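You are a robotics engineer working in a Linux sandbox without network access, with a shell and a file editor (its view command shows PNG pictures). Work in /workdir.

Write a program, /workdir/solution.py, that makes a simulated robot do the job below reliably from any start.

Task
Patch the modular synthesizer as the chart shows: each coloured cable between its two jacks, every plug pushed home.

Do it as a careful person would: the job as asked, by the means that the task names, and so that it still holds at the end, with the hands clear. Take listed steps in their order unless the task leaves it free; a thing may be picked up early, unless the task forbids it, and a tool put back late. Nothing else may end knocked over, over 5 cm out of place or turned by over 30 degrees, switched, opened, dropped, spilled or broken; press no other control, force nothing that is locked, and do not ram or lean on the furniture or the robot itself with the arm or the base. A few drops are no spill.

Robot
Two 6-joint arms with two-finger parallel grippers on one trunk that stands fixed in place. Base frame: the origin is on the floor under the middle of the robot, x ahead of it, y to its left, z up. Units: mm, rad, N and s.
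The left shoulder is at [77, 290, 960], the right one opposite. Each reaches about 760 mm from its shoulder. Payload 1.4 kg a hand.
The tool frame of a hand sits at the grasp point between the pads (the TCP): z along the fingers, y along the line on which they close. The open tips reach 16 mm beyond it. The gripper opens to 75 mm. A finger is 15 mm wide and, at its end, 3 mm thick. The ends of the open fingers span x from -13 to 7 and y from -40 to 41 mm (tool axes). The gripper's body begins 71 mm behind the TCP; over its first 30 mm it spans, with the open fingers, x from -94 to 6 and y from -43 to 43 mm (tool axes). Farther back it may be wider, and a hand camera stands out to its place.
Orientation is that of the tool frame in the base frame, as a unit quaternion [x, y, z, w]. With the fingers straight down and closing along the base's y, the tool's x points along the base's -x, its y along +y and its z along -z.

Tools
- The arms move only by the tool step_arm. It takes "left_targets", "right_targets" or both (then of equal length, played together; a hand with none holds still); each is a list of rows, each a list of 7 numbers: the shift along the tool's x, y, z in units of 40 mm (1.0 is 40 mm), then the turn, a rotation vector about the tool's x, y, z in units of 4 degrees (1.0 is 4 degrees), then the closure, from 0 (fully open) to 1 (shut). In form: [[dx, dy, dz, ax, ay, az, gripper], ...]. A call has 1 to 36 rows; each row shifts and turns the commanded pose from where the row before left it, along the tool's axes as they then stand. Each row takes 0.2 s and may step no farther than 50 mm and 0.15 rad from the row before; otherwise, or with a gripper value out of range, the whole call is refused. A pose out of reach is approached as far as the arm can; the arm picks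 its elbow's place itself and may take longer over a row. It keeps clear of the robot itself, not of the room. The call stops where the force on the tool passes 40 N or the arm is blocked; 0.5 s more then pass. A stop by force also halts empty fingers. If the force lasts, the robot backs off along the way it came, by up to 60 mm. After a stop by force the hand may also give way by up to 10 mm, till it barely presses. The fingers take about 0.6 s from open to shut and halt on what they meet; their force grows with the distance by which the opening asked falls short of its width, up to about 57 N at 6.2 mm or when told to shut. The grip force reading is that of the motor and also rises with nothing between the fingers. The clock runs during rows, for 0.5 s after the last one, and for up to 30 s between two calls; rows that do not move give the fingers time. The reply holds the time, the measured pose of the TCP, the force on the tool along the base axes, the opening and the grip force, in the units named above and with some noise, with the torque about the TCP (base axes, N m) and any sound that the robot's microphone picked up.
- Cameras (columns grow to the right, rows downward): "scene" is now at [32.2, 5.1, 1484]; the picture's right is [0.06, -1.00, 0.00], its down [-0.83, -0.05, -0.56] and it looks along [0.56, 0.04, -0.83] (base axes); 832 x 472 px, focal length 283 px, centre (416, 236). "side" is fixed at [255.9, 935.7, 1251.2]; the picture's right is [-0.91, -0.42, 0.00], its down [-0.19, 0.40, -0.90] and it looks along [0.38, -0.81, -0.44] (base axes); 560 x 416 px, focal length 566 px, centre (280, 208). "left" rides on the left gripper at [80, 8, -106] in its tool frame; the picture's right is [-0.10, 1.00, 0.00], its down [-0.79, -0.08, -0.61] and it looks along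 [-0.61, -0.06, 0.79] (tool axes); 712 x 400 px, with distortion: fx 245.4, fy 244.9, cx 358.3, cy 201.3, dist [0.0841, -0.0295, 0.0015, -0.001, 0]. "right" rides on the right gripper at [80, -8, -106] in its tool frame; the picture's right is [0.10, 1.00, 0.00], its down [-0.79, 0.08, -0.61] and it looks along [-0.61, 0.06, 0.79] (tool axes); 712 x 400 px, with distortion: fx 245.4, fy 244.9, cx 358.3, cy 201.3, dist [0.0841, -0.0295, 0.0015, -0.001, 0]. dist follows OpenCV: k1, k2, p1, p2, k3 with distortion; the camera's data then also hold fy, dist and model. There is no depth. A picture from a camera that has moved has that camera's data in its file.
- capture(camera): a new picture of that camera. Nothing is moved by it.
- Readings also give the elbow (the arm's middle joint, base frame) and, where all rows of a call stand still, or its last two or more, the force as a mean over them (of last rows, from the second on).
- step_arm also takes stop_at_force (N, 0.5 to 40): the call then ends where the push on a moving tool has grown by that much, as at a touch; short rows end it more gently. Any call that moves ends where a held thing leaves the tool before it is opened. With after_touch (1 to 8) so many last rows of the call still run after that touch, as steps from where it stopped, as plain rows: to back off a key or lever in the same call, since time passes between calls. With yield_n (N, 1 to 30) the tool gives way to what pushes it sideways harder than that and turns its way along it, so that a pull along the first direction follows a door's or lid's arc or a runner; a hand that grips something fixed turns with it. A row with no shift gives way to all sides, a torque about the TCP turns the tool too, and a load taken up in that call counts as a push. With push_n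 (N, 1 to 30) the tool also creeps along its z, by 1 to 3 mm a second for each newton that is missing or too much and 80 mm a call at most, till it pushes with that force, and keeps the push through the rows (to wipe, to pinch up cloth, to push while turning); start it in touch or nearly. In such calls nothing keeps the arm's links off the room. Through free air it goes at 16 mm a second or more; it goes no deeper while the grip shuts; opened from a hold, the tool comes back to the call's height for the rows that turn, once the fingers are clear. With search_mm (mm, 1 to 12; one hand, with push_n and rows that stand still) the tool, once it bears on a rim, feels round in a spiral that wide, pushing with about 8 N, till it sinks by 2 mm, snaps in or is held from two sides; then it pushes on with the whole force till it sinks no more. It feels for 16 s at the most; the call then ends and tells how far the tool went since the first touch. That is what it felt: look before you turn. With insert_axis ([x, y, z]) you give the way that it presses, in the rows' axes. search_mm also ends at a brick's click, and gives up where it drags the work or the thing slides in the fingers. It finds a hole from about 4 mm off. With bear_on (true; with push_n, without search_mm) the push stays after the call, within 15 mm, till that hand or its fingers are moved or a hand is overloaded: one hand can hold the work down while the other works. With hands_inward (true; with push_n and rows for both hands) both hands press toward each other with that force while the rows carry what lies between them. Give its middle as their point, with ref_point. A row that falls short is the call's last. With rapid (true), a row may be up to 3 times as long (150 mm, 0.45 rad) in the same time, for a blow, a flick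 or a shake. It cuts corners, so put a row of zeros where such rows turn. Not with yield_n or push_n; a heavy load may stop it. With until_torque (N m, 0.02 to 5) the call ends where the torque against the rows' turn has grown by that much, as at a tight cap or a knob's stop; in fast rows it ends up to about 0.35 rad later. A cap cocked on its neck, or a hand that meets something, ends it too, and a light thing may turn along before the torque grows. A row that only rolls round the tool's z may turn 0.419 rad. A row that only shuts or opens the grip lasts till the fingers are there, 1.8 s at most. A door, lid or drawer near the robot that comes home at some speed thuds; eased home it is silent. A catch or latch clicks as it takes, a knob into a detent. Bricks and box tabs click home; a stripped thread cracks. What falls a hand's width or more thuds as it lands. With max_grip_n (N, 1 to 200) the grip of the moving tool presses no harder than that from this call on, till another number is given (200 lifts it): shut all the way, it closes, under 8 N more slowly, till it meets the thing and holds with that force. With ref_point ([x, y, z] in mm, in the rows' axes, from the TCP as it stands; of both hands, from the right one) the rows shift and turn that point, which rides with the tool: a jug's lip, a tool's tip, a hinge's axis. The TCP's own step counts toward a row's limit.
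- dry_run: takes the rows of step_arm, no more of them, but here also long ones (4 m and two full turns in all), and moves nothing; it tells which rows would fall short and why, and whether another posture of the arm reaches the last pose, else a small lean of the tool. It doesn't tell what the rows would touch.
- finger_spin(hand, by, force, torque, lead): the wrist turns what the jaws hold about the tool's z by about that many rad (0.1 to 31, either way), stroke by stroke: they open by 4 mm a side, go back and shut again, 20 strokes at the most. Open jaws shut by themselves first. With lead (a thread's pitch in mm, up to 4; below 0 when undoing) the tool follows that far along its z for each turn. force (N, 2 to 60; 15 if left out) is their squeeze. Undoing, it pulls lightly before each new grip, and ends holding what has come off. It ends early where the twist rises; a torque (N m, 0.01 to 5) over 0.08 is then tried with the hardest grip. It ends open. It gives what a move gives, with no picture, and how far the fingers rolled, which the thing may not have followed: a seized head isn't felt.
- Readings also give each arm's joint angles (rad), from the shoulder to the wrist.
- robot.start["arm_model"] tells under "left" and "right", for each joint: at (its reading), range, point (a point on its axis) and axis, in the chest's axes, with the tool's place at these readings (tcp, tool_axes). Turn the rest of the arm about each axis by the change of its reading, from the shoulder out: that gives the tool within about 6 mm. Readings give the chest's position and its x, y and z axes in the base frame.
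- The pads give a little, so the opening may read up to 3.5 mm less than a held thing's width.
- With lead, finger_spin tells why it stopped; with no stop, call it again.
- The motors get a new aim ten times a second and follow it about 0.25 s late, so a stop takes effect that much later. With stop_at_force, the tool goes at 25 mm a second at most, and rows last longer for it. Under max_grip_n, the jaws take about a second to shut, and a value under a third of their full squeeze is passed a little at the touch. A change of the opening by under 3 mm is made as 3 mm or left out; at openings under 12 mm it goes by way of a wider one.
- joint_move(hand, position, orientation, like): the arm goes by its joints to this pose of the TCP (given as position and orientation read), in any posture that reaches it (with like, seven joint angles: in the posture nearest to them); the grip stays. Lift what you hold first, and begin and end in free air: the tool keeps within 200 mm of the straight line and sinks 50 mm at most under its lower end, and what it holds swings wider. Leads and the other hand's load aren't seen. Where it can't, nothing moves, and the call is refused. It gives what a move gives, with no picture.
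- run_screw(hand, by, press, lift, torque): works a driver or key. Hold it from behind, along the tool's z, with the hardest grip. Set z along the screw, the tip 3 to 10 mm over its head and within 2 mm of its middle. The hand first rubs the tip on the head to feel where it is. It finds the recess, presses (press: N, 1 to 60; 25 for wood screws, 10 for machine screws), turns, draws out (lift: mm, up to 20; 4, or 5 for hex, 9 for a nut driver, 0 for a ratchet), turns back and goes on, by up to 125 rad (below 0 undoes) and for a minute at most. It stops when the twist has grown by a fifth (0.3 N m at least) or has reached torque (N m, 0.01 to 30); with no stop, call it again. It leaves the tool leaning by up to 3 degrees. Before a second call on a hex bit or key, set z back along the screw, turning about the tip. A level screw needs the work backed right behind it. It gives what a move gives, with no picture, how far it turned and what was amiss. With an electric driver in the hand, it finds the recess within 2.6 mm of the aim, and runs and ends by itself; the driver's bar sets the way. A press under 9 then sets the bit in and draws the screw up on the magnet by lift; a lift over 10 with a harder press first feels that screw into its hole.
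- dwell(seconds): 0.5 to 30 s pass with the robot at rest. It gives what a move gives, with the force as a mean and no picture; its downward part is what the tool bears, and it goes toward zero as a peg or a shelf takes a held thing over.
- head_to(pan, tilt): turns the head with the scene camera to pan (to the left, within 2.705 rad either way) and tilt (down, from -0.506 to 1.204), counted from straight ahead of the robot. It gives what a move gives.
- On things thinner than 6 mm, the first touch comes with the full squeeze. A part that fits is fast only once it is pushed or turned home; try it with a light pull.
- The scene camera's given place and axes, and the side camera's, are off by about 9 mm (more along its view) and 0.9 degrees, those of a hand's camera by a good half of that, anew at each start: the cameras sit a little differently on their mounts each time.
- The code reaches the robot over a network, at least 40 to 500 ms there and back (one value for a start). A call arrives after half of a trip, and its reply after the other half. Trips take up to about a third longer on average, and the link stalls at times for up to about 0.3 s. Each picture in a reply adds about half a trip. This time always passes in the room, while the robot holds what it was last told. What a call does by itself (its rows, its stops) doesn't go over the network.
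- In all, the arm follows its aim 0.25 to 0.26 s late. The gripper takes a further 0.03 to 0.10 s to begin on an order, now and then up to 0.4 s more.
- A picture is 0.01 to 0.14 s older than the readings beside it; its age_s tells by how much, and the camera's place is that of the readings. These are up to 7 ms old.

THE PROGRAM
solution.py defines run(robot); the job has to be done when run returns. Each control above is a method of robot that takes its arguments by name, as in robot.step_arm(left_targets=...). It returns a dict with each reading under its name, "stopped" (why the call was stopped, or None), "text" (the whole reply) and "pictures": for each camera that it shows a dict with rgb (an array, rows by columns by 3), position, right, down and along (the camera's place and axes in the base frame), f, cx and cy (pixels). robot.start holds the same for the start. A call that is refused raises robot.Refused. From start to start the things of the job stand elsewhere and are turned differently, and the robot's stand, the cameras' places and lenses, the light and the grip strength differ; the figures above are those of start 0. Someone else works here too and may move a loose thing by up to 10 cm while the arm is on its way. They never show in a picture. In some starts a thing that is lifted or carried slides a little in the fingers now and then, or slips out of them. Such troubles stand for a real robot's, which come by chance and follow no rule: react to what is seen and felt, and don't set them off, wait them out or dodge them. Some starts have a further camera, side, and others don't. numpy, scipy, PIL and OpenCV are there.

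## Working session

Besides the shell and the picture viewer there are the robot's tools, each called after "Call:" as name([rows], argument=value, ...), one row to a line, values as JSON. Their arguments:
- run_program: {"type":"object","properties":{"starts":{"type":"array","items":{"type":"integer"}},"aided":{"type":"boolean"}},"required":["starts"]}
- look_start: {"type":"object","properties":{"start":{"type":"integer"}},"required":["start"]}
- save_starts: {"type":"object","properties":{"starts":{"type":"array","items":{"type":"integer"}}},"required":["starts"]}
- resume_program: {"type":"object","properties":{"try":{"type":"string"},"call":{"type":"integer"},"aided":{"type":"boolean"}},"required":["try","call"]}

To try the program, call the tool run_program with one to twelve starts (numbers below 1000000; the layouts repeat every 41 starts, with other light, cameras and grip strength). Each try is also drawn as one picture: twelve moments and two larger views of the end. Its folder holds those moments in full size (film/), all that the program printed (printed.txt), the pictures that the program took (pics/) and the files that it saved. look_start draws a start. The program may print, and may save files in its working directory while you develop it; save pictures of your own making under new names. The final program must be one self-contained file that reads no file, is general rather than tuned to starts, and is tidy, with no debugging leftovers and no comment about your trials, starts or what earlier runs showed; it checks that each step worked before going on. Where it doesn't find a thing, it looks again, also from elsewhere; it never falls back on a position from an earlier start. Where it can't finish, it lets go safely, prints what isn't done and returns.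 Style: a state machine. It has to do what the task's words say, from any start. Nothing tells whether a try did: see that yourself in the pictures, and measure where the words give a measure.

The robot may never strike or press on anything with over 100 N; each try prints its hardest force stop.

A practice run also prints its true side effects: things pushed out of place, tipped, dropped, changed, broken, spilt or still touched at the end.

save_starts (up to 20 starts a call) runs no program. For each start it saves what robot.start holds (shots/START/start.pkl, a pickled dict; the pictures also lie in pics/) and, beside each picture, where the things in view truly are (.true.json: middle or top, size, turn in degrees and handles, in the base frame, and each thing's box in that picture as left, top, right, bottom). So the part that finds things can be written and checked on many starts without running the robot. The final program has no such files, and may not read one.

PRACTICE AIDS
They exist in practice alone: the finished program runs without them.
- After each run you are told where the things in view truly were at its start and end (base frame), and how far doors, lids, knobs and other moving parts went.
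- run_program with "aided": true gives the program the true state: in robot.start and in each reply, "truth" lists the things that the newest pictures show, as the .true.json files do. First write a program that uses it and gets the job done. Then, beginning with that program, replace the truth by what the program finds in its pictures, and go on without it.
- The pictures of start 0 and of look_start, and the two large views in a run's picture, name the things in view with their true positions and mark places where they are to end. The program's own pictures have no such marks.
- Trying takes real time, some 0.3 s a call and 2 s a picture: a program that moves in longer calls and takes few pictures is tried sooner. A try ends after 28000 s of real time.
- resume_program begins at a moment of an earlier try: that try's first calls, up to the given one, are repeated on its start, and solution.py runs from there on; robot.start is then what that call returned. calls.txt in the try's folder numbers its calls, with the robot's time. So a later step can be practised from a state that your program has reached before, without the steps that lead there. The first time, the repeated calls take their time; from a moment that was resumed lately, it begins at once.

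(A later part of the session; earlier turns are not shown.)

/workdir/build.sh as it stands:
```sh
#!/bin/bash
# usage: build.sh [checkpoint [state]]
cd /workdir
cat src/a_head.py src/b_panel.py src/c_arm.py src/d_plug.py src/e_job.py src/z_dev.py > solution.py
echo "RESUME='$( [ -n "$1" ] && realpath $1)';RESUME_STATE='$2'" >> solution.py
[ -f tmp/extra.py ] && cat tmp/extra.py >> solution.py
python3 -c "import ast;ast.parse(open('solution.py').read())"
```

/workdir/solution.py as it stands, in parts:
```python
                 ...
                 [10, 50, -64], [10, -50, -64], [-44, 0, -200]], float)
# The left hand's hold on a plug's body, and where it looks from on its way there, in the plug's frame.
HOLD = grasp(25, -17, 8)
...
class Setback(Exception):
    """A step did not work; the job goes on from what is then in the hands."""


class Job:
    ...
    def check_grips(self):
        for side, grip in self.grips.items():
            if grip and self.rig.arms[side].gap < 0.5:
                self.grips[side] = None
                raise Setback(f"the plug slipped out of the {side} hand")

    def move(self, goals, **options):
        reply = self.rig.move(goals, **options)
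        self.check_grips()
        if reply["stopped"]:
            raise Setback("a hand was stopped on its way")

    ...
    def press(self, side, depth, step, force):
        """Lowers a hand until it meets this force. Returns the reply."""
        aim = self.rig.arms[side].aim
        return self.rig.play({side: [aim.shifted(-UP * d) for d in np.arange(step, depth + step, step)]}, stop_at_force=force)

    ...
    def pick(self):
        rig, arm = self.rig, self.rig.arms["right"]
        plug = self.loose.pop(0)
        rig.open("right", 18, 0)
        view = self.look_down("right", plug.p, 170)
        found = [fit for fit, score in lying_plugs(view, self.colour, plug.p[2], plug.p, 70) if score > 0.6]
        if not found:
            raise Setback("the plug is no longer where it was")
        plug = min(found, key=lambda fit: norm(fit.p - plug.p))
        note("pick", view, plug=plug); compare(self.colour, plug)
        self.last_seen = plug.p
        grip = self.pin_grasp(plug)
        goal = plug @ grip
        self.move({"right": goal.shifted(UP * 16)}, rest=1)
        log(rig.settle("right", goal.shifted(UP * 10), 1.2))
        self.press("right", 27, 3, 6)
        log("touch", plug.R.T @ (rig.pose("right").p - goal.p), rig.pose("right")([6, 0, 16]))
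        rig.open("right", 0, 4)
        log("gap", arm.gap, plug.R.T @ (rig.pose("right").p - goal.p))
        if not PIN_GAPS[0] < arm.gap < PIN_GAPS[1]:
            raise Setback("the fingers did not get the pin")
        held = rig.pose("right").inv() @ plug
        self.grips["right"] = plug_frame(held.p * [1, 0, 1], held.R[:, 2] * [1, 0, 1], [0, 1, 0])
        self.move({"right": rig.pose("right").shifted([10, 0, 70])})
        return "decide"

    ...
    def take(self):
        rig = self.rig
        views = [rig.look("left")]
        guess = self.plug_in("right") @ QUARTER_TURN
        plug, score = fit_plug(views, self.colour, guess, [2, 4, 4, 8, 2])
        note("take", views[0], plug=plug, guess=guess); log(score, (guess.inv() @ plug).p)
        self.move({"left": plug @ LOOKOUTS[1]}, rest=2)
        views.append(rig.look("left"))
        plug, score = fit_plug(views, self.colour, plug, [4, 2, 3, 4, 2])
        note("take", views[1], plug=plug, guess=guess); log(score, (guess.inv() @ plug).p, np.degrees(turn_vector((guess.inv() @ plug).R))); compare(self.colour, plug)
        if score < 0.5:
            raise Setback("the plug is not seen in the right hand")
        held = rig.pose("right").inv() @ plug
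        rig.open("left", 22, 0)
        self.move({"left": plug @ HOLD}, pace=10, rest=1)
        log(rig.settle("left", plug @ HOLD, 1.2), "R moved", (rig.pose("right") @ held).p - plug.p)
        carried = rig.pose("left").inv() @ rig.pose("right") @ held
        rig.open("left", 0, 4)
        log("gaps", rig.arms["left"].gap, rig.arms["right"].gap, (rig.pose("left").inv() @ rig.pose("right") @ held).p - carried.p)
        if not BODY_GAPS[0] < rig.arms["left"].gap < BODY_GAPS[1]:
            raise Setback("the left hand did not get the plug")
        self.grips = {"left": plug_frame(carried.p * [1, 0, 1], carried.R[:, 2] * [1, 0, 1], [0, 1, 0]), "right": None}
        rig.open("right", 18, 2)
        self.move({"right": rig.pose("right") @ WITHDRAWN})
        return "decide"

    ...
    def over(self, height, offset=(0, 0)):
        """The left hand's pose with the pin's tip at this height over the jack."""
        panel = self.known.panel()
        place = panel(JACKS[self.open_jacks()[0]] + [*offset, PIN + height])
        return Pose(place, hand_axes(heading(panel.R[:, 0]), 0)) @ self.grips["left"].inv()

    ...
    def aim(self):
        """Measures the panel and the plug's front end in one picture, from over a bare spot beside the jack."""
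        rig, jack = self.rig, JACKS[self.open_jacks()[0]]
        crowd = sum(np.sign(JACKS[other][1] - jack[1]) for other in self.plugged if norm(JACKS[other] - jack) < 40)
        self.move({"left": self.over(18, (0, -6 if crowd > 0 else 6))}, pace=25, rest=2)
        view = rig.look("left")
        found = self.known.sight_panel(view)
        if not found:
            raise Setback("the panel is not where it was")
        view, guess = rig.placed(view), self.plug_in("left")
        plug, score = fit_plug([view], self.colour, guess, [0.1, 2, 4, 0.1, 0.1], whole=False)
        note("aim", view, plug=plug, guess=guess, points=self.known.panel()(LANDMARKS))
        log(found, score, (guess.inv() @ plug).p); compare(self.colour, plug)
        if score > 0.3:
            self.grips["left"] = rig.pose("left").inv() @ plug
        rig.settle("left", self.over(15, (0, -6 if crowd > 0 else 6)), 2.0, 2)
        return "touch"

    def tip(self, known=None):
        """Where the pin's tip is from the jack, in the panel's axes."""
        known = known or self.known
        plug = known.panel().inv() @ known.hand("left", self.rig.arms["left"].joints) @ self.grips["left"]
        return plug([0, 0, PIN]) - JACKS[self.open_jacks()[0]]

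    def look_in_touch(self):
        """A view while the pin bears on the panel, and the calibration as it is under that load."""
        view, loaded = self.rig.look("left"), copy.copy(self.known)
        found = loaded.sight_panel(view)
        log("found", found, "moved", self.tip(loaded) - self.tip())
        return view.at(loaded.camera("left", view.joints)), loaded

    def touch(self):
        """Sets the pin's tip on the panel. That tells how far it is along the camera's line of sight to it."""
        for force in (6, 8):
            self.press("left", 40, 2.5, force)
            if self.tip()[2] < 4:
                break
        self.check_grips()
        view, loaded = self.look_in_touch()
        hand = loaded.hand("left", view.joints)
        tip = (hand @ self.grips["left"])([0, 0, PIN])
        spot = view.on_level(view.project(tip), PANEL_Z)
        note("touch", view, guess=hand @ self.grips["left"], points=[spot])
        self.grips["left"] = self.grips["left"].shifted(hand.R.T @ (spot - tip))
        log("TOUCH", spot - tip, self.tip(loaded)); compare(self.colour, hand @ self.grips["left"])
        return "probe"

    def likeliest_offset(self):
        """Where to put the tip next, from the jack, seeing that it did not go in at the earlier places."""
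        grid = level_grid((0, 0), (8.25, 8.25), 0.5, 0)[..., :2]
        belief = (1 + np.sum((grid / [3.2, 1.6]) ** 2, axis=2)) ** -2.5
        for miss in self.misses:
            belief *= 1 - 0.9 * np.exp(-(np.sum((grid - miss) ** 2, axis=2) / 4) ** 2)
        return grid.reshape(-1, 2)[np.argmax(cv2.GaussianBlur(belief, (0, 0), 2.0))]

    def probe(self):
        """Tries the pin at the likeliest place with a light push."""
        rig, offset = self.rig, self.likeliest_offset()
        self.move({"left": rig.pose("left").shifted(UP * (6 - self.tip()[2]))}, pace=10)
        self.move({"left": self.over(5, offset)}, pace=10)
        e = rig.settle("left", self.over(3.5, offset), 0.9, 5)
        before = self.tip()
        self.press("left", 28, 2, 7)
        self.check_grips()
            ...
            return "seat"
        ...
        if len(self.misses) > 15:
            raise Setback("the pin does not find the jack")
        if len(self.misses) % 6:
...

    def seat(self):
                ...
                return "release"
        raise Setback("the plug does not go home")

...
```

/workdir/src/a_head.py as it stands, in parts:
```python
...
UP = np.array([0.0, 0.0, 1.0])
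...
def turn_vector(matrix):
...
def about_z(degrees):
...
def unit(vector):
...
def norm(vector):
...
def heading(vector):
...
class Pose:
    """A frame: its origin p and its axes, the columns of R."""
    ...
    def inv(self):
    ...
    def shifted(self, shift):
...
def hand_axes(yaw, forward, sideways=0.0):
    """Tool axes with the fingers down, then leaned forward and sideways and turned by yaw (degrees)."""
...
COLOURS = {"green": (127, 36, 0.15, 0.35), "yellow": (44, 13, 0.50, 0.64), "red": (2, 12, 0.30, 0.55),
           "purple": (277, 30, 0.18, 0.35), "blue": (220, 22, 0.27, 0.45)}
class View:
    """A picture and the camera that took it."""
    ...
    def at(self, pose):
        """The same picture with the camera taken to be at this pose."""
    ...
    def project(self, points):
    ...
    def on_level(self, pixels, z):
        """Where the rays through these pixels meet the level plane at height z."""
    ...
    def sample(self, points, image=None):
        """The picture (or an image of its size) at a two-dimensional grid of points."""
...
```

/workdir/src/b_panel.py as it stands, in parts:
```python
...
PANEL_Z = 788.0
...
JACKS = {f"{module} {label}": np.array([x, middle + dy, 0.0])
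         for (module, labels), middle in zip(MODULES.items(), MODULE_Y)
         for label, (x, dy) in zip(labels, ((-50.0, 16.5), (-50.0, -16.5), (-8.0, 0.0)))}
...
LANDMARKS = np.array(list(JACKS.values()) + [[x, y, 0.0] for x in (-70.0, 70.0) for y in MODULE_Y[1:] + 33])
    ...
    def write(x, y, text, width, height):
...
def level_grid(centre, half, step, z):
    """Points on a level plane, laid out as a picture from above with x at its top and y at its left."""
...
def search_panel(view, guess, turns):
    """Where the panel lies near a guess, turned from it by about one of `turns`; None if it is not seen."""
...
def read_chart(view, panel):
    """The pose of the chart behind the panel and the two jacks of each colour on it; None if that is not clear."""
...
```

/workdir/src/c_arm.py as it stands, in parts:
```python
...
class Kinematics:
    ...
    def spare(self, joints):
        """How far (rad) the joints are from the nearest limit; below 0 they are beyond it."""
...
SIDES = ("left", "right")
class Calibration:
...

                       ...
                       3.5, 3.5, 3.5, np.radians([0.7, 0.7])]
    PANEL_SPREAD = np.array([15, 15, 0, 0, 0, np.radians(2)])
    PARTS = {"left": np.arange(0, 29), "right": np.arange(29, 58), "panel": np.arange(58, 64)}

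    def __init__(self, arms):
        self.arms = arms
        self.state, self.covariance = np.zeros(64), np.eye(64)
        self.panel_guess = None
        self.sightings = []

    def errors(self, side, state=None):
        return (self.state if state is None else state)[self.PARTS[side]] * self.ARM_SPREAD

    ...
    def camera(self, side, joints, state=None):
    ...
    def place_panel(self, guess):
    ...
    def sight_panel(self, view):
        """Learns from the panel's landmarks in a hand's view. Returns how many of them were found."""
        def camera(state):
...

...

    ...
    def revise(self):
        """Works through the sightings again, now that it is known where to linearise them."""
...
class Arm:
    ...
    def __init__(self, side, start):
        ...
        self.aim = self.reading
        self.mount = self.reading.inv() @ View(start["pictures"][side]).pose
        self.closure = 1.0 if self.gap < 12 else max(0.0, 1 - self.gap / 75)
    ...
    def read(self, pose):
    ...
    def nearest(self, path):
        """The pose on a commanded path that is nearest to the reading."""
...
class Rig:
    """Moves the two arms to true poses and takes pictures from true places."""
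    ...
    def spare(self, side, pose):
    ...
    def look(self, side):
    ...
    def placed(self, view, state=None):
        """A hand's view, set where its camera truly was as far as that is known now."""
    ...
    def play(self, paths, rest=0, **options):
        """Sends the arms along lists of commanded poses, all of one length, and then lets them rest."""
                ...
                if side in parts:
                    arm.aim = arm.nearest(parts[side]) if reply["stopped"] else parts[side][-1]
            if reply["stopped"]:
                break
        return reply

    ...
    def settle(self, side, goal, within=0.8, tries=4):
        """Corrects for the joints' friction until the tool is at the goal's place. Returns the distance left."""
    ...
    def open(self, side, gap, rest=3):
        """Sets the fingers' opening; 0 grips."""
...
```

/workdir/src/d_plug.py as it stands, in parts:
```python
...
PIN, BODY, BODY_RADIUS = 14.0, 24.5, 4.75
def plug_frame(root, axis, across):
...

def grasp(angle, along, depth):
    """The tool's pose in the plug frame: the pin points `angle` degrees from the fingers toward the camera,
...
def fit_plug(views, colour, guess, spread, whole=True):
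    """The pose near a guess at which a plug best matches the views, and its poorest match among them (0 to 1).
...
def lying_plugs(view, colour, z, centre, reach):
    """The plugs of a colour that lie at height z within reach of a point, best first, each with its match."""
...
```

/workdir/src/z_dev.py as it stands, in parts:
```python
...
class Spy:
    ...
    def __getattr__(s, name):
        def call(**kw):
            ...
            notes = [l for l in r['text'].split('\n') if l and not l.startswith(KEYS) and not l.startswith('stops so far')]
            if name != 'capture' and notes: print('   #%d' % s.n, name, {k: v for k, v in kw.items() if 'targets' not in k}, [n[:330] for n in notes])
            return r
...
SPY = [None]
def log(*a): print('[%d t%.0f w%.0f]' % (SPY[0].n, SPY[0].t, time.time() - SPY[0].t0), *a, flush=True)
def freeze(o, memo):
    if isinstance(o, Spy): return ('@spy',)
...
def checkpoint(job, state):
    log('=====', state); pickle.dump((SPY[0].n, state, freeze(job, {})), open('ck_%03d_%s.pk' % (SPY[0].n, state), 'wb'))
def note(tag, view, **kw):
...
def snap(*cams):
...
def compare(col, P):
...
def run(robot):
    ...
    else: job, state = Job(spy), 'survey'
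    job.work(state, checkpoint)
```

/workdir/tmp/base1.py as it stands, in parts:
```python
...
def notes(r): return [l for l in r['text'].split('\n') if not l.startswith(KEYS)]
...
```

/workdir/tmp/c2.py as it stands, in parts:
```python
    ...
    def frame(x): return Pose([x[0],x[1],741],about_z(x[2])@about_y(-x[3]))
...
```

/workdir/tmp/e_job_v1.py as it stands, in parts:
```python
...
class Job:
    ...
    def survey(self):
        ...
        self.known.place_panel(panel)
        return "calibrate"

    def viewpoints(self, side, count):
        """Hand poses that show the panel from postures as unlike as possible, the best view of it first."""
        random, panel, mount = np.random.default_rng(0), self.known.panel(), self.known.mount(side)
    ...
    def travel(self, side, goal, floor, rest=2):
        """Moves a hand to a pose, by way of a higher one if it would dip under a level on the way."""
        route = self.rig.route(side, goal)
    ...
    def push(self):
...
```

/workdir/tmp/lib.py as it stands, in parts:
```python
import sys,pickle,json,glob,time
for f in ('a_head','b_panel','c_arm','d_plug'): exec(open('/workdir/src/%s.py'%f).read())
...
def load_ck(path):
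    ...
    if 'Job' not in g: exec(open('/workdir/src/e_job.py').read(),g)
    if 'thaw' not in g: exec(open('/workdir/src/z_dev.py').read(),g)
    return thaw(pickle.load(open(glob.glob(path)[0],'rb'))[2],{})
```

```bash
cd /workdir && cp src/e_job.py tmp/e_job_v1.py && cat > src/e_job.py <<'E'
# ---------------------------------------------------------------- the job

TABLE_Z, BOARD_Z = 740.0, 749.0
PARKED = {"left": Pose([250, 450, 1000], hand_axes(30, 0)), "right": Pose([265, -450, 976], hand_axes(0, 0))}
# The hand's outermost points in the tool frame: fingertips, camera, gripper body and wrist.
HULL = np.array([[0, 0, 16], [104, 0, -100], [104, 0, -130], [75, 0, -100], [-94, 50, -64], [-94, -50, -64],
                 [10, 50, -64], [10, -50, -64], [-44, 0, -200]], float)
# The left hand's hold on a plug's body, and where it looks from on its way there, in the plug's frame.
HOLD = grasp(25, -17, 8)
QUARTER_TURN = Pose(R=about_z(90))
LOOKOUTS = (Pose([50, -80, -90]) @ HOLD, Pose([35, 0, -12]) @ HOLD)
WITHDRAWN = Pose([10, 0, -50])
# The fingers' opening on a pin and on a body.
PIN_GAPS, BODY_GAPS = (0.8, 3.6), (7.0, 10.5)
# The farthest that a cable's two plugs are taken apart, seen from above.
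SPAN = 270.0
# From a lying plug to where its cable's other plug is handed over.
BESIDE = np.array([70.0, 100.0, 95.0])
SETBACKS_PER_CABLE, INSPECTIONS = 12, 4


class Setback(Exception):
    """A step did not work; the job goes on from what is then in the hands."""


class Job:
    """The state machine. Each state is a method that returns the name of the next one.

    The right hand picks a plug up by its pin and holds it out; the left hand takes it by its body and plugs it in.
    A cable's second plug is picked up before the first is carried off, so that nothing is dragged."""

    def __init__(self, robot):
        self.robot = robot
        self.rig = Rig(robot)
        self.known = self.rig.known
        self.chart, self.patch = None, {}
        self.plugged, self.abandoned = set(), set()
        self.colour, self.loose = None, []
        self.grips = {"left": None, "right": None}
        self.last_seen = self.depot = np.array([400.0, 0.0, BOARD_Z])
        self.misses, self.drift = [], np.zeros(2)
        self.setbacks = dict.fromkeys([None, *COLOURS], 0)
        self.inspections = 0

    def work(self, state="survey"):
        while state:
            checkpoint(self, state)  #D
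            try:
                state = getattr(self, state)()
            except (Setback, self.robot.Refused) as setback:
                print(f"{self.colour or 'start'}, {state}: {setback}")
                log("SETBACK", state, setback); snap("side", "scene")  #D
                self.setbacks[self.colour] += 1
                state = "recover" if self.setbacks[self.colour] < SETBACKS_PER_CABLE + 3 else "report"

    # ------------------------------------------------------------ helpers

    def open_jacks(self):
        return [jack for jack in self.patch[self.colour] if jack not in self.plugged]

    def jack_place(self, jack):
        return self.known.panel()(JACKS[jack])

    def standing(self, jack, offset=(0, 0, 0)):
        """The pose of a plug that is home in a jack, or offset from there in the panel's axes."""
        panel = self.known.panel()
        return Pose(panel(JACKS[jack] + offset), hand_axes(heading(panel.R[:, 0]), 0))

    def plug_in(self, side):
        return self.rig.pose(side) @ self.grips[side]

    def headroom(self, pose, floor):
        """How far the hand keeps above a level, and off the robot's platform, the synthesizer and the chart."""
        points = pose(HULL)
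        x, _, z = points.T
        panel, chart = self.known.panel().inv()(points), self.chart.inv()(points)
        return min((z - floor).min(), np.maximum(x - 175, z - 895).min(),
                   np.max([*(np.abs(panel[:, :2]) - [95, 195]).T, panel[:, 2] - 50], axis=0).min(),
                   np.max([chart[:, 0] - 150, np.abs(chart[:, 1]) - 260, chart[:, 2] - 40], axis=0).min())

    def can_take(self, side, pose, floor, spare=0.05):
        return self.rig.spare(side, pose) > spare and self.headroom(pose, floor) > 0

    def check_grips(self):
        for side, grip in self.grips.items():
            if grip and self.rig.arms[side].gap < 0.5:
                self.grips[side] = None
                raise Setback(f"the plug slipped out of the {side} hand")

    def move(self, goals, **options):
        reply = self.rig.move(goals, **options)
        if reply["stopped"]:
            self.rig.play({side: [] for side in goals}, 2)
        self.check_grips()
        if reply["stopped"]:
            raise Setback("a hand was stopped on its way")

    def travel(self, side, goal, floor, rest=2):
        """Moves a hand to a pose, by way of a higher one if it would dip under a level on the way."""
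        route = self.rig.route(side, goal)
        if min(self.headroom(route(u), floor) for u in np.linspace(0.2, 0.8, 7)) < 0:
            self.move({side: route(0.5).shifted([0, 0, 50])})
        self.move({side: goal}, rest=rest)

    def lift(self, side, height, **options):
        self.move({side: self.rig.pose(side).shifted(UP * height)}, **options)

    def press(self, side, depth, step, force):
        """Lowers a hand until it meets this force. Returns the reply."""
        aim = self.rig.arms[side].aim
        reply = self.rig.play({side: [aim.shifted(-UP * d) for d in np.arange(step, depth + step, step)]}, stop_at_force=force)
        self.check_grips()
        return reply

    def scene_view(self, pan, tilt):
        self.robot.head_to(pan=pan, tilt=tilt)
        return View(self.robot.capture(camera="scene")["pictures"]["scene"])

    def panel_view(self):
        """A view from the left hand that shows the panel where it is thought to be; else looks for it anew."""
        view = self.rig.look("left")
        found = self.known.sight_panel(view)
        log("landmarks", found)  #D
        if not found:
            panel = search_panel(self.rig.placed(view), self.known.panel(), np.arange(-45, 46, 3))
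            if panel:
                self.known.place_panel(panel)
            if not panel or not self.known.sight_panel(view):
                self.panel_lost = True
            raise Setback("the synthesizer is not where it was")
        return self.rig.placed(view)

    # ------------------------------------------------------------ getting to know the scene

    def survey(self):
        """Finds the synthesizer and reads the chart, with the arms out of the way."""
        for side in SIDES:
            self.rig.open(side, 0, 0)
        self.move(PARKED)
        for pan, tilt in ((0.3, 0.8), (0.5, 0.65), (0.0, 0.9), (0.9, 0.85), (-0.5, 0.8)):
            view = self.scene_view(pan, tilt)
            panel = search_panel(view, Pose([520 * np.cos(pan), 150 + 520 * np.sin(pan), PANEL_Z]), np.arange(-60, 61, 3))
            reading = panel and read_chart(view, panel)
            if reading:
                self.known.place_panel(panel)
                self.chart = reading[0]
                self.patch = {colour: sorted(jacks, key=lambda jack: JACKS[jack][1]) for colour, jacks in reading[1].items()}
                return "calibrate"
        print("The synthesizer and its chart were not found.")
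        return "report"

    def viewpoints(self, side, count):
        """Hand poses that show the panel from postures as unlike as possible, the best view of it first."""
        random, panel, mount = np.random.default_rng(0), self.known.panel(), self.known.mount(side)
        poses, joints, overview = [], [], []
        for trial in range(6000):
            R = hand_axes(*random.uniform([-100, -15, -50], [100, 85, 50]))
            sight = unit(R @ mount.R @ [random.uniform(-0.5, 0.5), random.uniform(-0.5, -0.15), 1])
            target = panel([-15, random.uniform(-110, 70), 0])
            pose = Pose(target - sight * random.uniform(160, 280 + trial / 20) - R @ mount.p, R)
            if sight[2] < -0.42 and self.can_take(side, pose, 860, 0.12):
                local = (pose @ mount).inv()(panel(LANDMARKS))
                x, y = local[:, 0] / local[:, 2], local[:, 1] / local[:, 2]
                seen = np.sum((local[:, 2] > 0) & (np.abs(x) < 1.2) & (y > -0.7) & (y < 0.9 * np.abs(x) - 0.2) & (y < 0.3))
                if seen >= 12:
                    poses.append(pose)
                    joints.append(self.known.joints(side, pose) * [1.5, 1.5, 1.5, 1, 1, 0.8])
                    overview.append(seen - 10 * sight[2])
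            if len(poses) >= 150:
                break
        if not poses:
            raise Setback(f"the {side} hand cannot get a view of the panel")
        joints, chosen = np.array(joints), [int(np.argmax(overview))]
        while len(chosen) < min(count, len(poses)):
            chosen.append(int(np.argmax(np.linalg.norm(joints[:, None] - joints[chosen], axis=2).min(axis=1))))
        for i in range(1, len(chosen)):
            chosen[i:] = sorted(chosen[i:], key=lambda j: norm(joints[j] - joints[chosen[i - 1]]))
        return [poses[i] for i in chosen]

    def calibrate(self):
        """Learns how each hand and its camera truly lie, from views of the panel."""
        first = self.known.panel()
        for side, count in (("left", 9), ("right", 7)):
            found = []
            for pose in self.viewpoints(side, count):
                self.travel(side, pose, 840, rest=1)
                found.append(self.known.sight_panel(self.rig.look(side)))
            log(side, found)  #D
            self.travel(side, PARKED[side] if side == "left" else Pose([350, -100, 950], hand_axes(0, 0)), 840, 0)
            if np.count_nonzero(found) < count - 3:
                raise Setback(f"the {side} hand's camera did not make out the panel")
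        self.known.revise()
        self.chart = self.chart.shifted(self.known.panel().p - first.p)
        log(self.known.panel().p, heading(self.known.panel().R[:, 0]))  #D
        return "decide"

    def decide(self):
        """Chooses the next step from what is plugged in and what is in the hands."""
        if self.colour is None or self.colour in self.abandoned or not self.open_jacks():
            waiting = [colour for colour, jacks in self.patch.items()
                       if colour not in self.abandoned and not self.plugged.issuperset(jacks)]
            if not waiting:
                return "inspect"
            self.colour, self.loose = waiting[0], []
        if self.grips["right"] and not self.grips["left"]:
            return "present"
        if sum(grip is not None for grip in self.grips.values()) == len(self.open_jacks()):
            return "carry"
        if self.loose:
            return "pick"
        return "lay" if self.grips["left"] else "find"

    # ------------------------------------------------------------ picking up

    def look_down(self, spot, height):
        """A view of a spot from above, with the right hand's camera about `height` over it; None if out of reach."""
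        mount = self.known.mount("right")
        swivel = heading(spot - self.rig.arms["right"].kinematics.points[0])
        for share, lean in ((0, -10), (0, 0), (0.5, 0), (0.5, 15), (1, 0), (1, 15), (1, 30), (1, 45)):
            R = hand_axes(share * swivel, lean)
            sight = R @ mount.R @ [0, -0.5, 1]
            pose = Pose(spot + sight * height / sight[2] - R @ mount.p, R)
            if self.can_take("right", pose, 790):
                self.travel("right", pose, 800, rest=1)
                return self.rig.look("right")
        return None

    def plugs_near(self, spot, reach, height):
        """Looks down on a spot. Returns the loose plugs of the present cable that the right hand can pick up there."""
        view = self.look_down(spot, height)
        if view is None:
            return []
        taken = [self.standing(jack) for jack in self.patch[self.colour] if jack in self.plugged]
        taken += [self.plug_in("left")] if self.grips["left"] else []
        plugs = []
        for plug, score in lying_plugs(view, self.colour, BOARD_Z + 5, spot, reach):
            log("   lying", plug.p, heading(plug.R[:, 2]), score, on_wood(view, plug.p))  #D
            if not on_wood(view, plug.p):
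                plug = Pose(view.on_level(view.project(plug.p), TABLE_Z + 5), plug.R)
            apart = [norm(view.project(plug([0, 0, -12])) - view.project(other([0, 0, -12]))) for other in taken]
            if score > 0.7 and min(apart, default=99) > 25 and self.pin_grasp(plug):
                plugs.append(plug)
        note("lying", view, plugs=plugs)  #D
        return plugs[:2]

    def pin_grasp(self, plug, along=11.5):
        """The right hand's pose on the pin of a lying plug; None if there is none."""
        for tilt in (25, 20, 30, 15, 35, 10):
            pose = plug @ grasp(90 + tilt, along, 11.5)
            if all(self.can_take("right", pose.shifted(UP * lift), TABLE_Z - 8) for lift in (0, 25)):
                return pose
        return None

    def find(self):
        """Looks for the present cable's plugs: where plugs were last seen, then all over the table."""
        self.rig.open("right", 18, 0)
        spots = [self.last_seen + [0, -40, 0], self.depot]
        if len(self.open_jacks()) == 2:
            spots += [np.array([x, y, BOARD_Z]) for y in (-300, -100, 100) for x in (350, 550)]
        for spot in spots:
            self.loose = sorted(self.plugs_near(spot, 250, 250), key=lambda plug: -plug.p[1])[:len(self.open_jacks())]
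            if self.loose:
                return "pick"
        if len(self.open_jacks()) == 1:
            return "unplug"
        self.setbacks[self.colour] += 4
        raise Setback("no plug is in sight and in reach")

    def pick(self):
        """The right hand takes a lying plug by its pin."""
        rig, arm = self.rig, self.rig.arms["right"]
        expected = self.loose.pop(0)
        rig.open("right", 18, 0)
        for _ in range(3):
            plugs = self.plugs_near(expected.p, 150, 170)
            if not plugs:
                raise Setback("the plug is no longer where it was")
            plug, *others = sorted(plugs, key=lambda plug: norm(plug.p - expected.p))
            if norm(plug.p - expected.p) < 45:
                break
            expected = plug
        compare(self.colour, plug)  #D
        self.last_seen = plug.p
        if len(self.open_jacks()) == 2 and not self.grips["left"]:
            self.loose = others or self.loose
            if not self.setbacks[self.colour]:
                self.depot = plug.p
        along = 11.5
        for _ in range(3):
            goal = self.pin_grasp(plug, along)
            if goal is None:
                break
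            self.move({"right": goal.shifted(UP * 16)}, rest=1)
            rig.settle("right", goal.shifted(UP * 10), 1.2)
            self.press("right", 27, 3, 6)
            rig.open("right", 0, 4)
            log("gap", arm.gap, plug.R.T @ (rig.pose("right").p - goal.p))  #D
            if PIN_GAPS[0] < arm.gap < PIN_GAPS[1]:
                self.grips["right"] = centred(rig.pose("right").inv() @ plug)
                self.move({"right": rig.pose("right").shifted([10, 0, 70])})
                return "decide"
            if arm.gap <= PIN_GAPS[0] and along <= 11.5:
                break
            along += 3.5 if arm.gap >= PIN_GAPS[1] else -2.0
            rig.open("right", 18, 2)
        rig.open("right", 18, 2)
        self.loose.insert(0, plug)
        raise Setback("the fingers did not get the pin")

    # ------------------------------------------------------------ handing over

    def station(self, wanted, places):
        """The right hand's pose at the place nearest to the wanted one where the left hand can take its plug."""
        held = self.grips["right"]
        for place in sorted(places, key=lambda place: norm(place - wanted)):
            for yaw, lean in ((75, 60), (75, 75), (60, 45), (75, 45), (90, 75), (90, 60), (60, 60)):
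                R = hand_axes(yaw, lean)
                pose = Pose(place - R @ held.p, R)
                poses = [("right", pose), ("right", pose @ WITHDRAWN)]
                poses += [("left", pose @ held @ QUARTER_TURN @ hold) for hold in (HOLD, *LOOKOUTS)]
                if all(self.can_take(side, each, 800, 0.25) for side, each in poses):
                    return pose
        raise Setback("there is no place where both hands can meet")

    def station_by_panel(self):
        """A station within the cable's reach of its first jack, clear of the left hand at work there."""
        jack = self.jack_place([*(self.plugged & set(self.patch[self.colour])), *self.open_jacks()][0])
        places = level_grid(jack, (300, 300), 20, 920).reshape(-1, 3)
        places = places[(np.linalg.norm((places - jack)[:, :2], axis=1) < SPAN) & (places[:, 1] < jack[1] - 120)]
        return self.station(jack + [-20, -170, 130], places)

    def present(self):
        """The right hand holds its plug out, and the left hand comes to look at it."""
        if len(self.open_jacks()) == 2:
            wanted = self.loose[0].p + BESIDE if self.loose else self.plug_in("right").p
            pose = self.station(wanted, level_grid(wanted, (130, 130), 20, max(wanted[2], 849)).reshape(-1, 3))
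        else:
            pose = self.station_by_panel()
        log("station", pose.p, pose.R[:, 2])  #D
        self.rig.open("left", 40, 0)
        self.move({"right": pose, "left": pose @ self.grips["right"] @ QUARTER_TURN @ LOOKOUTS[0]}, rest=2)
        return "take"

    def take(self):
        """The left hand measures the plug from two sides and takes it by its body."""
        rig = self.rig
        views, guess = [rig.look("left")], self.plug_in("right") @ QUARTER_TURN
        plug, score = fit_plug(views, self.colour, guess, [2, 4, 4, 8, 2])
        note("take", views[0], plug=plug, guess=guess)  #D
        self.move({"left": plug @ LOOKOUTS[1]}, rest=2)
        views.append(rig.look("left"))
        plug, score = fit_plug(views, self.colour, plug, [4, 2, 3, 4, 2])
        note("take", views[1], plug=plug, guess=guess); log("take", score, (guess.inv() @ plug).p, np.degrees(turn_vector((guess.inv() @ plug).R))); compare(self.colour, plug)  #D
        if score < 0.5:
            raise Setback("the plug is not seen in the right hand")
        held = rig.pose("right").inv() @ plug
        rig.open("left", 22, 0)
        self.move({"left": plug @ HOLD}, pace=10, rest=1)
        rig.settle("left", plug @ HOLD, 1.2)
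        carried = rig.pose("left").inv() @ rig.pose("right") @ held
        rig.open("left", 0, 4)
        log("gaps", rig.arms["left"].gap, rig.arms["right"].gap)  #D
        if not BODY_GAPS[0] < rig.arms["left"].gap < BODY_GAPS[1]:
            rig.open("left", 30, 2)
            self.move({"left": plug @ LOOKOUTS[1]}, pace=20)
            raise Setback("the left hand did not get the plug")
        self.grips = {"left": centred(carried), "right": None}
        rig.open("right", 18, 2)
        self.move({"right": rig.pose("right") @ WITHDRAWN})
        return "decide"

    # ------------------------------------------------------------ plugging in

    def over(self, height, offset=(0, 0)):
        """The left hand's pose with the pin's tip at this height over the jack."""
        return self.standing(self.open_jacks()[0], (*offset, PIN + height)) @ self.grips["left"].inv()

    def tip(self, known=None):
        """Where the pin's tip is from the jack, in the panel's axes."""
        known = known or self.known
        plug = known.panel().inv() @ known.hand("left", self.rig.arms["left"].joints) @ self.grips["left"]
        return plug([0, 0, PIN]) - JACKS[self.open_jacks()[0]]

    def carry(self):
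        """Brings the plug high over its jack, with the cable's other end following, and checks the panel's place."""
        rig, goals = self.rig, {"left": self.over(130)}
        if self.grips["right"]:
            goals["right"] = self.station_by_panel()
            if rig.pose("right").p[2] < 880:
                self.move({"left": rig.pose("left").shifted([0, 30, 80]), "right": rig.pose("right").shifted(UP * 80)})
        elif norm(rig.pose("right").p - rig.pose("left").p) < 150:
            goals["right"] = rig.pose("right").shifted([0, -60, 0])
        self.move(goals)
        self.move({"left": self.over(70, (-15, 0))}, pace=25, rest=1)
        self.panel_view()
        self.misses = []
        return "aim"

    def aim(self):
        """Measures the panel and the plug's front end in one picture, from over a bare spot beside the jack."""
        rig, jack = self.rig, JACKS[self.open_jacks()[0]]
        crowd = sum(np.sign(JACKS[other][1] - jack[1]) for other in self.plugged if norm(JACKS[other] - jack) < 40)
        aside = (0, -6 if crowd > 0 else 6)
        self.move({"left": self.over(18, aside)}, pace=25, rest=2)
        view, guess = self.panel_view(), self.plug_in("left")
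        plug, score = fit_plug([view], self.colour, guess, [0.1, 2, 4, 0.1, 0.1], whole=False)
        note("aim", view, plug=plug, guess=guess); log("aim", score, (guess.inv() @ plug).p); compare(self.colour, plug)  #D
        if score > 0.3:
            self.grips["left"] = rig.pose("left").inv() @ plug
        rig.settle("left", self.over(15, aside), 2.0, 2)
        return "touch"

    def look_in_touch(self):
        """A view while the pin bears on the panel, and the calibration as it is under that load."""
        view, loaded = self.rig.look("left"), copy.copy(self.known)
        found = loaded.sight_panel(view)
        log("   found", found, "moved", self.tip(loaded) - self.tip())  #D
        return view.at(loaded.camera("left", view.joints)), loaded

    def touch(self):
        """Sets the pin's tip on the panel. That tells how far it is along the camera's line of sight to it."""
        for force in (6, 8):
            self.press("left", 40, 2.5, force)
            if self.tip()[2] < 4:
                break
        view, loaded = self.look_in_touch()
        hand = loaded.hand("left", view.joints)
        tip = (hand @ self.grips["left"])([0, 0, PIN])
        spot = view.on_level(view.project(tip), PANEL_Z)
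        note("touch", view, guess=hand @ self.grips["left"], points=[spot])  #D
        if norm(spot - tip) > 12:
            raise Setback("the pin did not come down on the panel")
        self.grips["left"] = self.grips["left"].shifted(hand.R.T @ (spot - tip))
        log("TOUCH", spot - tip, self.tip(loaded)); compare(self.colour, hand @ self.grips["left"])  #D
        return "probe"

    def likeliest_offset(self):
        """Where to put the tip next, from the jack, seeing that it did not go in at the earlier places."""
        grid = level_grid((0, 0), (8.25, 8.25), 0.5, 0)[..., :2]
        belief = (1 + np.sum((grid / [1.8, 1.1]) ** 2, axis=2)) ** -2
        for miss in self.misses:
            belief *= 1 - 0.9 * np.exp(-(np.sum((grid - miss) ** 2, axis=2) / 1.8) ** 2)
        return grid.reshape(-1, 2)[np.argmax(cv2.GaussianBlur(belief, (0, 0), 1.6))]

    def probe(self):
        """Tries the pin at the likeliest place with a light push."""
        offset = self.likeliest_offset() - self.drift
        self.lift("left", 6 - self.tip()[2], pace=10)
        self.move({"left": self.over(5, offset)}, pace=10)
        self.rig.settle("left", self.over(3.5, offset), 0.9, 5)
        before = self.tip()
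        self.press("left", 28, 2, 7)
        log("aimed", offset, "at", before, "pressed", self.tip())  #D
        if -2.5 <= self.tip()[2] < -0.7:
            self.press("left", 20, 1.5, 10)
            log("again", self.tip())  #D
        if self.tip()[2] < -2.5:
            return "seat"
        view, loaded = self.look_in_touch()
        self.misses.append(self.tip(loaded)[:2])
        self.drift += 0.5 * (np.clip(self.misses[-1] - before[:2], -2, 2) - self.drift)
        note("miss", view, guess=loaded.hand("left", view.joints) @ self.grips["left"]); log("MISS", self.tip(loaded)); compare(self.colour, loaded.hand("left", view.joints) @ self.grips["left"])  #D
        if len(self.misses) > 15:
            raise Setback("the pin does not find the jack")
        if len(self.misses) % 6:
            return "probe"
        self.lift("left", 12, pace=10)
        return "aim"

    def seat(self):
        """Pushes the plug until it snaps home or goes no deeper, and lets go of it."""
        for force in (17, 25):
            reply = self.press("left", 30, 1.5, force)
            log("seat", self.tip(), "snap" in reply["text"]); compare(self.colour, self.plug_in("left"))  #D
            if "snap" in reply["text"]:
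                break
        else:
            if self.tip()[2] > -11:
                raise Setback("the plug does not go home")
        self.jack = self.open_jacks()[0]
        self.plugged.add(self.jack)
        self.grips["left"] = None
        self.rig.open("left", 18, 2)
        self.move({"left": self.rig.pose("left").shifted(self.known.panel().R @ [-25, 0, 70])}, pace=20, rest=1)
        return "verify"

    def protrusion(self, view, colour, jack):
        """How far a plug stands out of a jack; None if none is seen there."""
        plug, score = fit_plug([view], colour, self.standing(jack, (0, 0, 3)), [0.1, 1, 4, 3, 0.1])
        note("seated", view, plug=plug); log("   standing", jack, score, plug.p[2] - PANEL_Z)  #D
        return plug.p[2] - PANEL_Z if score > 0.55 else None

    def verify(self):
        """Looks whether the plug stands home in its jack."""
        height = self.protrusion(self.panel_view(), self.colour, self.jack)
        if height is not None and height > 2.5:
            self.grip_standing(self.jack, height)
            self.setbacks[self.colour] += 1
            return "seat" if self.setbacks[self.colour] < SETBACKS_PER_CABLE else "recover"
        self.lift("left", 60)
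        return "decide"

    def grip_standing(self, jack, height):
        """The left hand takes hold of a plug that stands in a jack."""
        rig = self.rig
        rig.open("left", 20, 0)
        self.move({"left": self.standing(jack, (-10, 0, height + 35)) @ HOLD}, pace=25, rest=1)
        self.panel_view()
        plug = self.standing(jack, (0, 0, height))
        self.move({"left": plug @ HOLD}, pace=10, rest=1)
        rig.settle("left", plug @ HOLD, 1.2)
        rig.open("left", 0, 4)
        self.plugged.discard(jack)
        if not BODY_GAPS[0] < rig.arms["left"].gap < BODY_GAPS[1]:
            rig.open("left", 18, 2)
            raise Setback("there is no plug to take hold of")
        self.grips["left"] = centred(rig.pose("left").inv() @ plug)
        self.patch[self.colour].sort(key=lambda other: other != jack)

    # ------------------------------------------------------------ making good

    def recover(self):
        """Lifts the hands clear after a setback; gives a cable up after too many."""
        rig = self.rig
        goals = {side: rig.pose(side).shifted(UP * np.clip(930 - rig.pose(side).p[2], 0, 70)) for side in SIDES}
        self.move(goals, pace=20, rest=2)
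        if self.colour is None:
            self.known.reset()
            return "survey" if self.setbacks[None] < 3 else "finish"
        if self.setbacks[self.colour] >= SETBACKS_PER_CABLE:
            return "abandon"
        if not self.grips["left"] and not self.grips["right"]:
            self.move({"left": PARKED["left"]})
        return "decide"

    def unplug(self):
        """Pulls a cable's one plug out again, to get at its other end."""
        jack, = self.plugged & set(self.patch[self.colour])
        self.move({"right": PARKED["right"]})
        self.travel("left", self.standing(jack, (-25, 0, 120)) @ HOLD, 860, rest=1)
        self.panel_view()
        self.grip_standing(jack, 0.0)
        self.lift("left", 40, pace=8)
        return "decide"

    def lay(self):
        """The left hand lifts its cable until it hangs, and lays the free plug down where the right hand can pick it up."""
        rig, R = self.rig, hand_axes(-45, 60)
        self.setbacks[self.colour] += 1
        self.move({"right": PARKED["right"]})
        here = rig.pose("left").p
        self.move({"left": Pose([min(here[0], 480), here[1], 1140], R)}, pace=30)
        snap("side")  #D
        self.move({"left": Pose([*self.depot[:2], 1140], R)}, pace=20, rest=5)
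        snap("side")  #D
        self.move({"left": Pose(self.depot + BESIDE + [20, 40, 30], R)}, pace=15, rest=2)
        snap("side")  #D
        self.loose = self.plugs_near(self.depot, 250, 200)[:1]
        if not self.loose:
            raise Setback("the cable's free plug did not come to lie in reach")
        return "pick"

    def abandon(self):
        """Sets down what the hands hold of a cable that is given up."""
        self.abandoned.add(self.colour)
        for side in SIDES:
            if self.grips[side]:
                self.grips[side] = None
                self.press(side, 200, 6, 8)
                self.rig.open(side, 30)
                self.lift(side, 120)
        return "decide"

    # ------------------------------------------------------------ finishing

    def inspect(self):
        """Looks at every plug once more, from three places."""
        self.inspections += 1
        self.move({"right": PARKED["right"]})
        heights = {(colour, jack): [] for colour, jacks in self.patch.items() for jack in jacks if jack in self.plugged}
        for y in (-100, 0, 100):
            self.travel("left", self.standing("FILTER CUTOFF", (-110, y, 110)) @ HOLD, 860, rest=1)
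            view = self.panel_view()
            for (colour, jack), seen in heights.items():
                height = self.protrusion(view, colour, jack) if abs(JACKS[jack][1] - y) < 140 else None
                seen += [] if height is None else [height]
        for (colour, jack), seen in heights.items():
            if min(seen, default=99) > 2.5:
                print(f"{colour}: the plug in {jack} does not seem to be home")
                if self.inspections < INSPECTIONS:
                    self.colour, self.jack, self.loose = colour, jack, []
                    self.grip_standing(jack, min(seen, default=0.0))
                    return "seat"
                self.plugged.discard(jack)
        return "finish"

    def finish(self):
        self.move({side: self.rig.pose(side).shifted(UP * 50) for side in SIDES})
        self.move(PARKED)
        snap("side", "scene")  #D
        return "report"

    def report(self):
        for side in SIDES:
            self.rig.open(side, 30)
        missing = [f"{colour} in {jack}" for colour, jacks in self.patch.items() for jack in jacks if jack not in self.plugged]
        print("The patch is complete." if self.patch and not missing else "Not done: " + (", ".join(missing) or "all of it"))
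        return None


E
cat >> src/d_plug.py <<'E'
E
python3 - <<'E'
s=open('/workdir/src/d_plug.py').read().rstrip('\n')+'\n'
s=s.replace('''def grasp(angle''','''def centred(plug):
    """A plug's pose in the tool frame once the fingers have closed on it."""
    return plug_frame(plug.p * [1, 0, 1], plug.R[:, 2] * [1, 0, 1], [0, 1, 0])


def grasp(angle''')
s+='''

def on_wood(view, point):
    """Whether the surface around a point is the wooden board."""
    rgb = np.float32(view.sample(level_grid(point, (20, 20), 4.0, point[2])))
    return np.median((rgb[..., 0] - rgb[..., 2]) / (rgb.sum(axis=2) + 10)) > 0.09


'''
open('/workdir/src/d_plug.py','w').write(s)
s=open('/workdir/src/c_arm.py').read()
s=s.replace('''        self.arms = arms
        self.state, self.covariance = np.zeros(64), np.eye(64)
        self.panel_guess = None
        self.sightings = []
''','''        self.arms = arms
        self.panel_guess = None
        self.reset()

    def reset(self):
        self.state, self.covariance, self.sightings = np.zeros(64), np.eye(64), []
''')
s=s.replace("PANEL_SPREAD = np.array([15, 15, 0","PANEL_SPREAD = np.array([20, 15, 0")
s=s.replace('''                    arm.aim = arm.nearest(parts[side]) if reply["stopped"] else parts[side][-1]
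''','''                    arm.aim = arm.nearest(parts[side]) if reply["stopped"] else parts[side][-1]
                    if "is now the measured one" in reply["text"]:
                        arm.aim = arm.reading
''')
open('/workdir/src/c_arm.py','w').write(s)
s=open('/workdir/src/z_dev.py').read()
s=s.replace("if name != 'capture' and notes: print('   #%d' % s.n, name,","if name != 'capture' and notes and not (len(notes) == 1 and 'as much as was asked' in notes[0]): log('   #', name,")
s=s.replace("def log(*a): print('[%d t%.0f w%.0f]' % (SPY[0].n, SPY[0].t, time.time() - SPY[0].t0), *a, flush=True)","def log(*a):\n    with open('log.txt', 'a') as f: print('[%d t%.0f w%.0f]' % (SPY[0].n, SPY[0].t, time.time() - SPY[0].t0), *[round(float(x), 2) if isinstance(x, (float, np.floating)) else x for x in a], file=f)")
s=s.replace("job.work(state, checkpoint)","job.work(state)\n")
s=s.replace("log('=====', state)","log('=====', state, job.colour)")
open('/workdir/src/z_dev.py','w').write(s)
E
cat > tmp/pr.sh <<'E'
#!/bin/bash
# pr.sh RUN START [grep pattern]
grep -E "${3:-.}" /workdir/runs/$(printf %03d $1)_start$2/log.txt | cut -c1-${W:-170}
E
sed -i 's/run=glob.glob(.\/workdir\/runs\/%03d_\*.%int(sys.argv\[1\]))\[0\]/run=glob.glob("\/workdir\/runs\/%03d_start%s"%(int(sys.argv[1].split(":")[0]),(sys.argv[1].split(":")+["*"])[1]))[0]/' tmp/show.py; head -4 tmp/show.py | tail -1; sed -i 's/^import sys,pickle,json,glob,time/import sys,pickle,json,glob,time\ndef log(*a): pass/' tmp/lib.py; ./build.sh; df -h /workdir | tail -1; du -sh runs
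```

```text
run=glob.glob("/workdir/runs/%03d_start%s"%(int(sys.argv[1].split(":")[0]),(sys.argv[1].split(":")+["*"])[1]))[0];a,b=int(sys.argv[2]),int(sys.argv[3])
/dev/vda        252G  2.4G   79G   3% /
686M	runs
```

Call:
run_program(starts=[3,11], aided=true)

```text
start 3: the program ran to its end; ended at 852 s after 507 calls; force stops 0; side effects: none; picture: runs/023_start3/film.png
truly, at the start (base frame, mm): yellow synth cable middle [476.0, -87.0, 751.0]; yellow mini plug middle [367.0, -61.0, 754.0], turned -94.0 degrees; yellow mini plug middle [364.0, -97.0, 754.0], turned -94.0 degrees; red synth cable middle [471.0, -157.0, 751.0]; red mini plug middle [361.0, -131.0, 754.0], turned -94.0 degrees; red mini plug middle [359.0, -167.0, 754.0], turned -94.0 degrees; blue synth cable middle [461.0, -297.0, 751.0]; blue mini plug middle [351.0, -271.0, 754.0], turned -94.0 degrees; blue mini plug middle [349.0, -307.0, 754.0], turned -94.0 degrees; green synth cable middle [481.0, -18.0, 751.0]; green mini plug middle [372.0, 8.0, 754.0], turned -94.0 degrees; green mini plug middle [369.0, -27.0, 754.0], turned -94.0 degrees; purple synth cable middle [466.0, -227.0, 751.0]; purple mini plug middle [356.0, -201.0, 754.0], turned -94.0 degrees; purple mini plug middle [354.0, -237.0, 754.0], turned -94.0 degrees; modular gain knob middle [499.0, 143.0, 796.0], turned to 218.0 degrees (shut 0.0, open 270.0)
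truly, at the end (base frame, mm): yellow synth cable middle [489.0, 399.0, 828.0]; yellow mini plug middle [421.0, 361.0, 799.0], turned -10.0 degrees; yellow mini plug middle [423.0, 427.0, 799.0], turned 58.0 degrees; red synth cable middle [486.0, 328.0, 825.0]; red mini plug middle [419.0, 295.0, 799.0], turned -6.0 degrees; red mini plug middle [420.0, 328.0, 799.0], turned 76.0 degrees; blue synth cable middle [475.0, 222.0, 827.0]; blue mini plug middle [414.0, 163.0, 799.0], turned 4.0 degrees; blue mini plug middle [417.0, 262.0, 799.0], turned 67.0 degrees; green synth cable middle [482.0, 319.0, 815.0]; green mini plug middle [416.0, 229.0, 799.0], turned 6.0 degrees; green mini plug middle [465.0, 409.0, 799.0], turned 61.0 degrees; purple synth cable middle [494.0, 202.0, 820.0]; purple mini plug middle [455.0, 145.0, 799.0], turned -4.0 degrees; purple mini plug middle [415.0, 196.0, 799.0], turned 60.0 degrees; modular tempo knob middle [509.0, 407.0, 796.0], turned to 70.0 degrees (shut 0.0, open 270.0)
truly, parts that move: modular gain knob turns from 0 (shut) to 270 (open) degrees: 218 at the start, 218 to 218 on the way, 218 at the end; modular tempo knob turns from 0 (shut) to 270 (open) degrees: 70 at the start, 70 to 70 on the way, 70 at the end; modular decay knob turns from 0 (shut) to 270 (open) degrees: 181 at the start, 181 to 181 on the way, 181 at the end; modular cutoff knob turns from 0 (shut) to 270 (open) degrees: 144 at the start, 144 to 144 on the way, 144 at the end; modular tune knob turns from 0 (shut) to 270 (open) degrees: 107 at the start, 107 to 107 on the way, 107 at the end
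The patch is complete.

start 11: the program ran to its end; ended at 901 s after 524 calls; force stops 0; side effects: none; picture: runs/023_start11/film.png
truly, at the start (base frame, mm): yellow synth cable middle [520.0, 16.0, 751.0]; yellow mini plug middle [408.0, 28.0, 754.0], turned -87.0 degrees; yellow mini plug middle [410.0, -8.0, 754.0], turned -87.0 degrees; red synth cable middle [523.0, -54.0, 751.0]; red mini plug middle [412.0, -42.0, 754.0], turned -87.0 degrees; red mini plug middle [413.0, -78.0, 754.0], turned -87.0 degrees; blue synth cable middle [530.0, -194.0, 751.0]; blue mini plug middle [418.0, -182.0, 754.0], turned -87.0 degrees; blue mini plug middle [420.0, -217.0, 754.0], turned -87.0 degrees; green synth cable middle [517.0, 85.0, 751.0]; green mini plug middle [405.0, 98.0, 754.0], turned -87.0 degrees; green mini plug middle [407.0, 62.0, 754.0], turned -87.0 degrees; purple synth cable middle [527.0, -124.0, 751.0]; purple mini plug middle [415.0, -112.0, 754.0], turned -87.0 degrees; purple mini plug middle [417.0, -148.0, 754.0], turned -87.0 degrees; cable board middle [496.0, -56.0, 744.0], turned -87.0 degrees
truly, at the end (base frame, mm): yellow synth cable middle [584.0, 461.0, 828.0]; yellow mini plug middle [523.0, 417.0, 799.0], turned 34.0 degrees; yellow mini plug middle [518.0, 482.0, 799.0], turned 80.0 degrees; red synth cable middle [591.0, 392.0, 824.0]; red mini plug middle [529.0, 351.0, 799.0], turned 14.0 degrees; red mini plug middle [526.0, 384.0, 799.0], turned 79.0 degrees; blue synth cable middle [597.0, 282.0, 835.0]; blue mini plug middle [539.0, 219.0, 799.0], turned 2.0 degrees; blue mini plug middle [531.0, 318.0, 799.0], turned 69.0 degrees; green synth cable middle [586.0, 382.0, 815.0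]; green mini plug middle [534.0, 285.0, 799.0], turned 10.0 degrees; green mini plug middle [561.0, 469.0, 799.0], turned 69.0 degrees; purple synth cable middle [610.0, 271.0, 822.0]; purple mini plug middle [582.0, 206.0, 799.0], turned 10.0 degrees; purple mini plug middle [537.0, 252.0, 799.0], turned 69.0 degrees; modular tempo knob middle [605.0, 473.0, 796.0], turned to 70.0 degrees (shut 0.0, open 270.0)
truly, parts that move: modular tempo knob turns from 0 (shut) to 270 (open) degrees: 70 at the start, 70 to 70 on the way, 70 at the end; modular gain knob turns from 0 (shut) to 270 (open) degrees: 218 at the start, 218 to 218 on the way, 218 at the end; modular tune knob turns from 0 (shut) to 270 (open) degrees: 107 at the start, 107 to 107 on the way, 107 at the end; modular decay knob turns from 0 (shut) to 270 (open) degrees: 181 at the start, 181 to 181 on the way, 181 at the end; modular cutoff knob turns from 0 (shut) to 270 (open) degrees: 144 at the start, 144 to 144 on the way, 144 at the end
The patch is complete.
```

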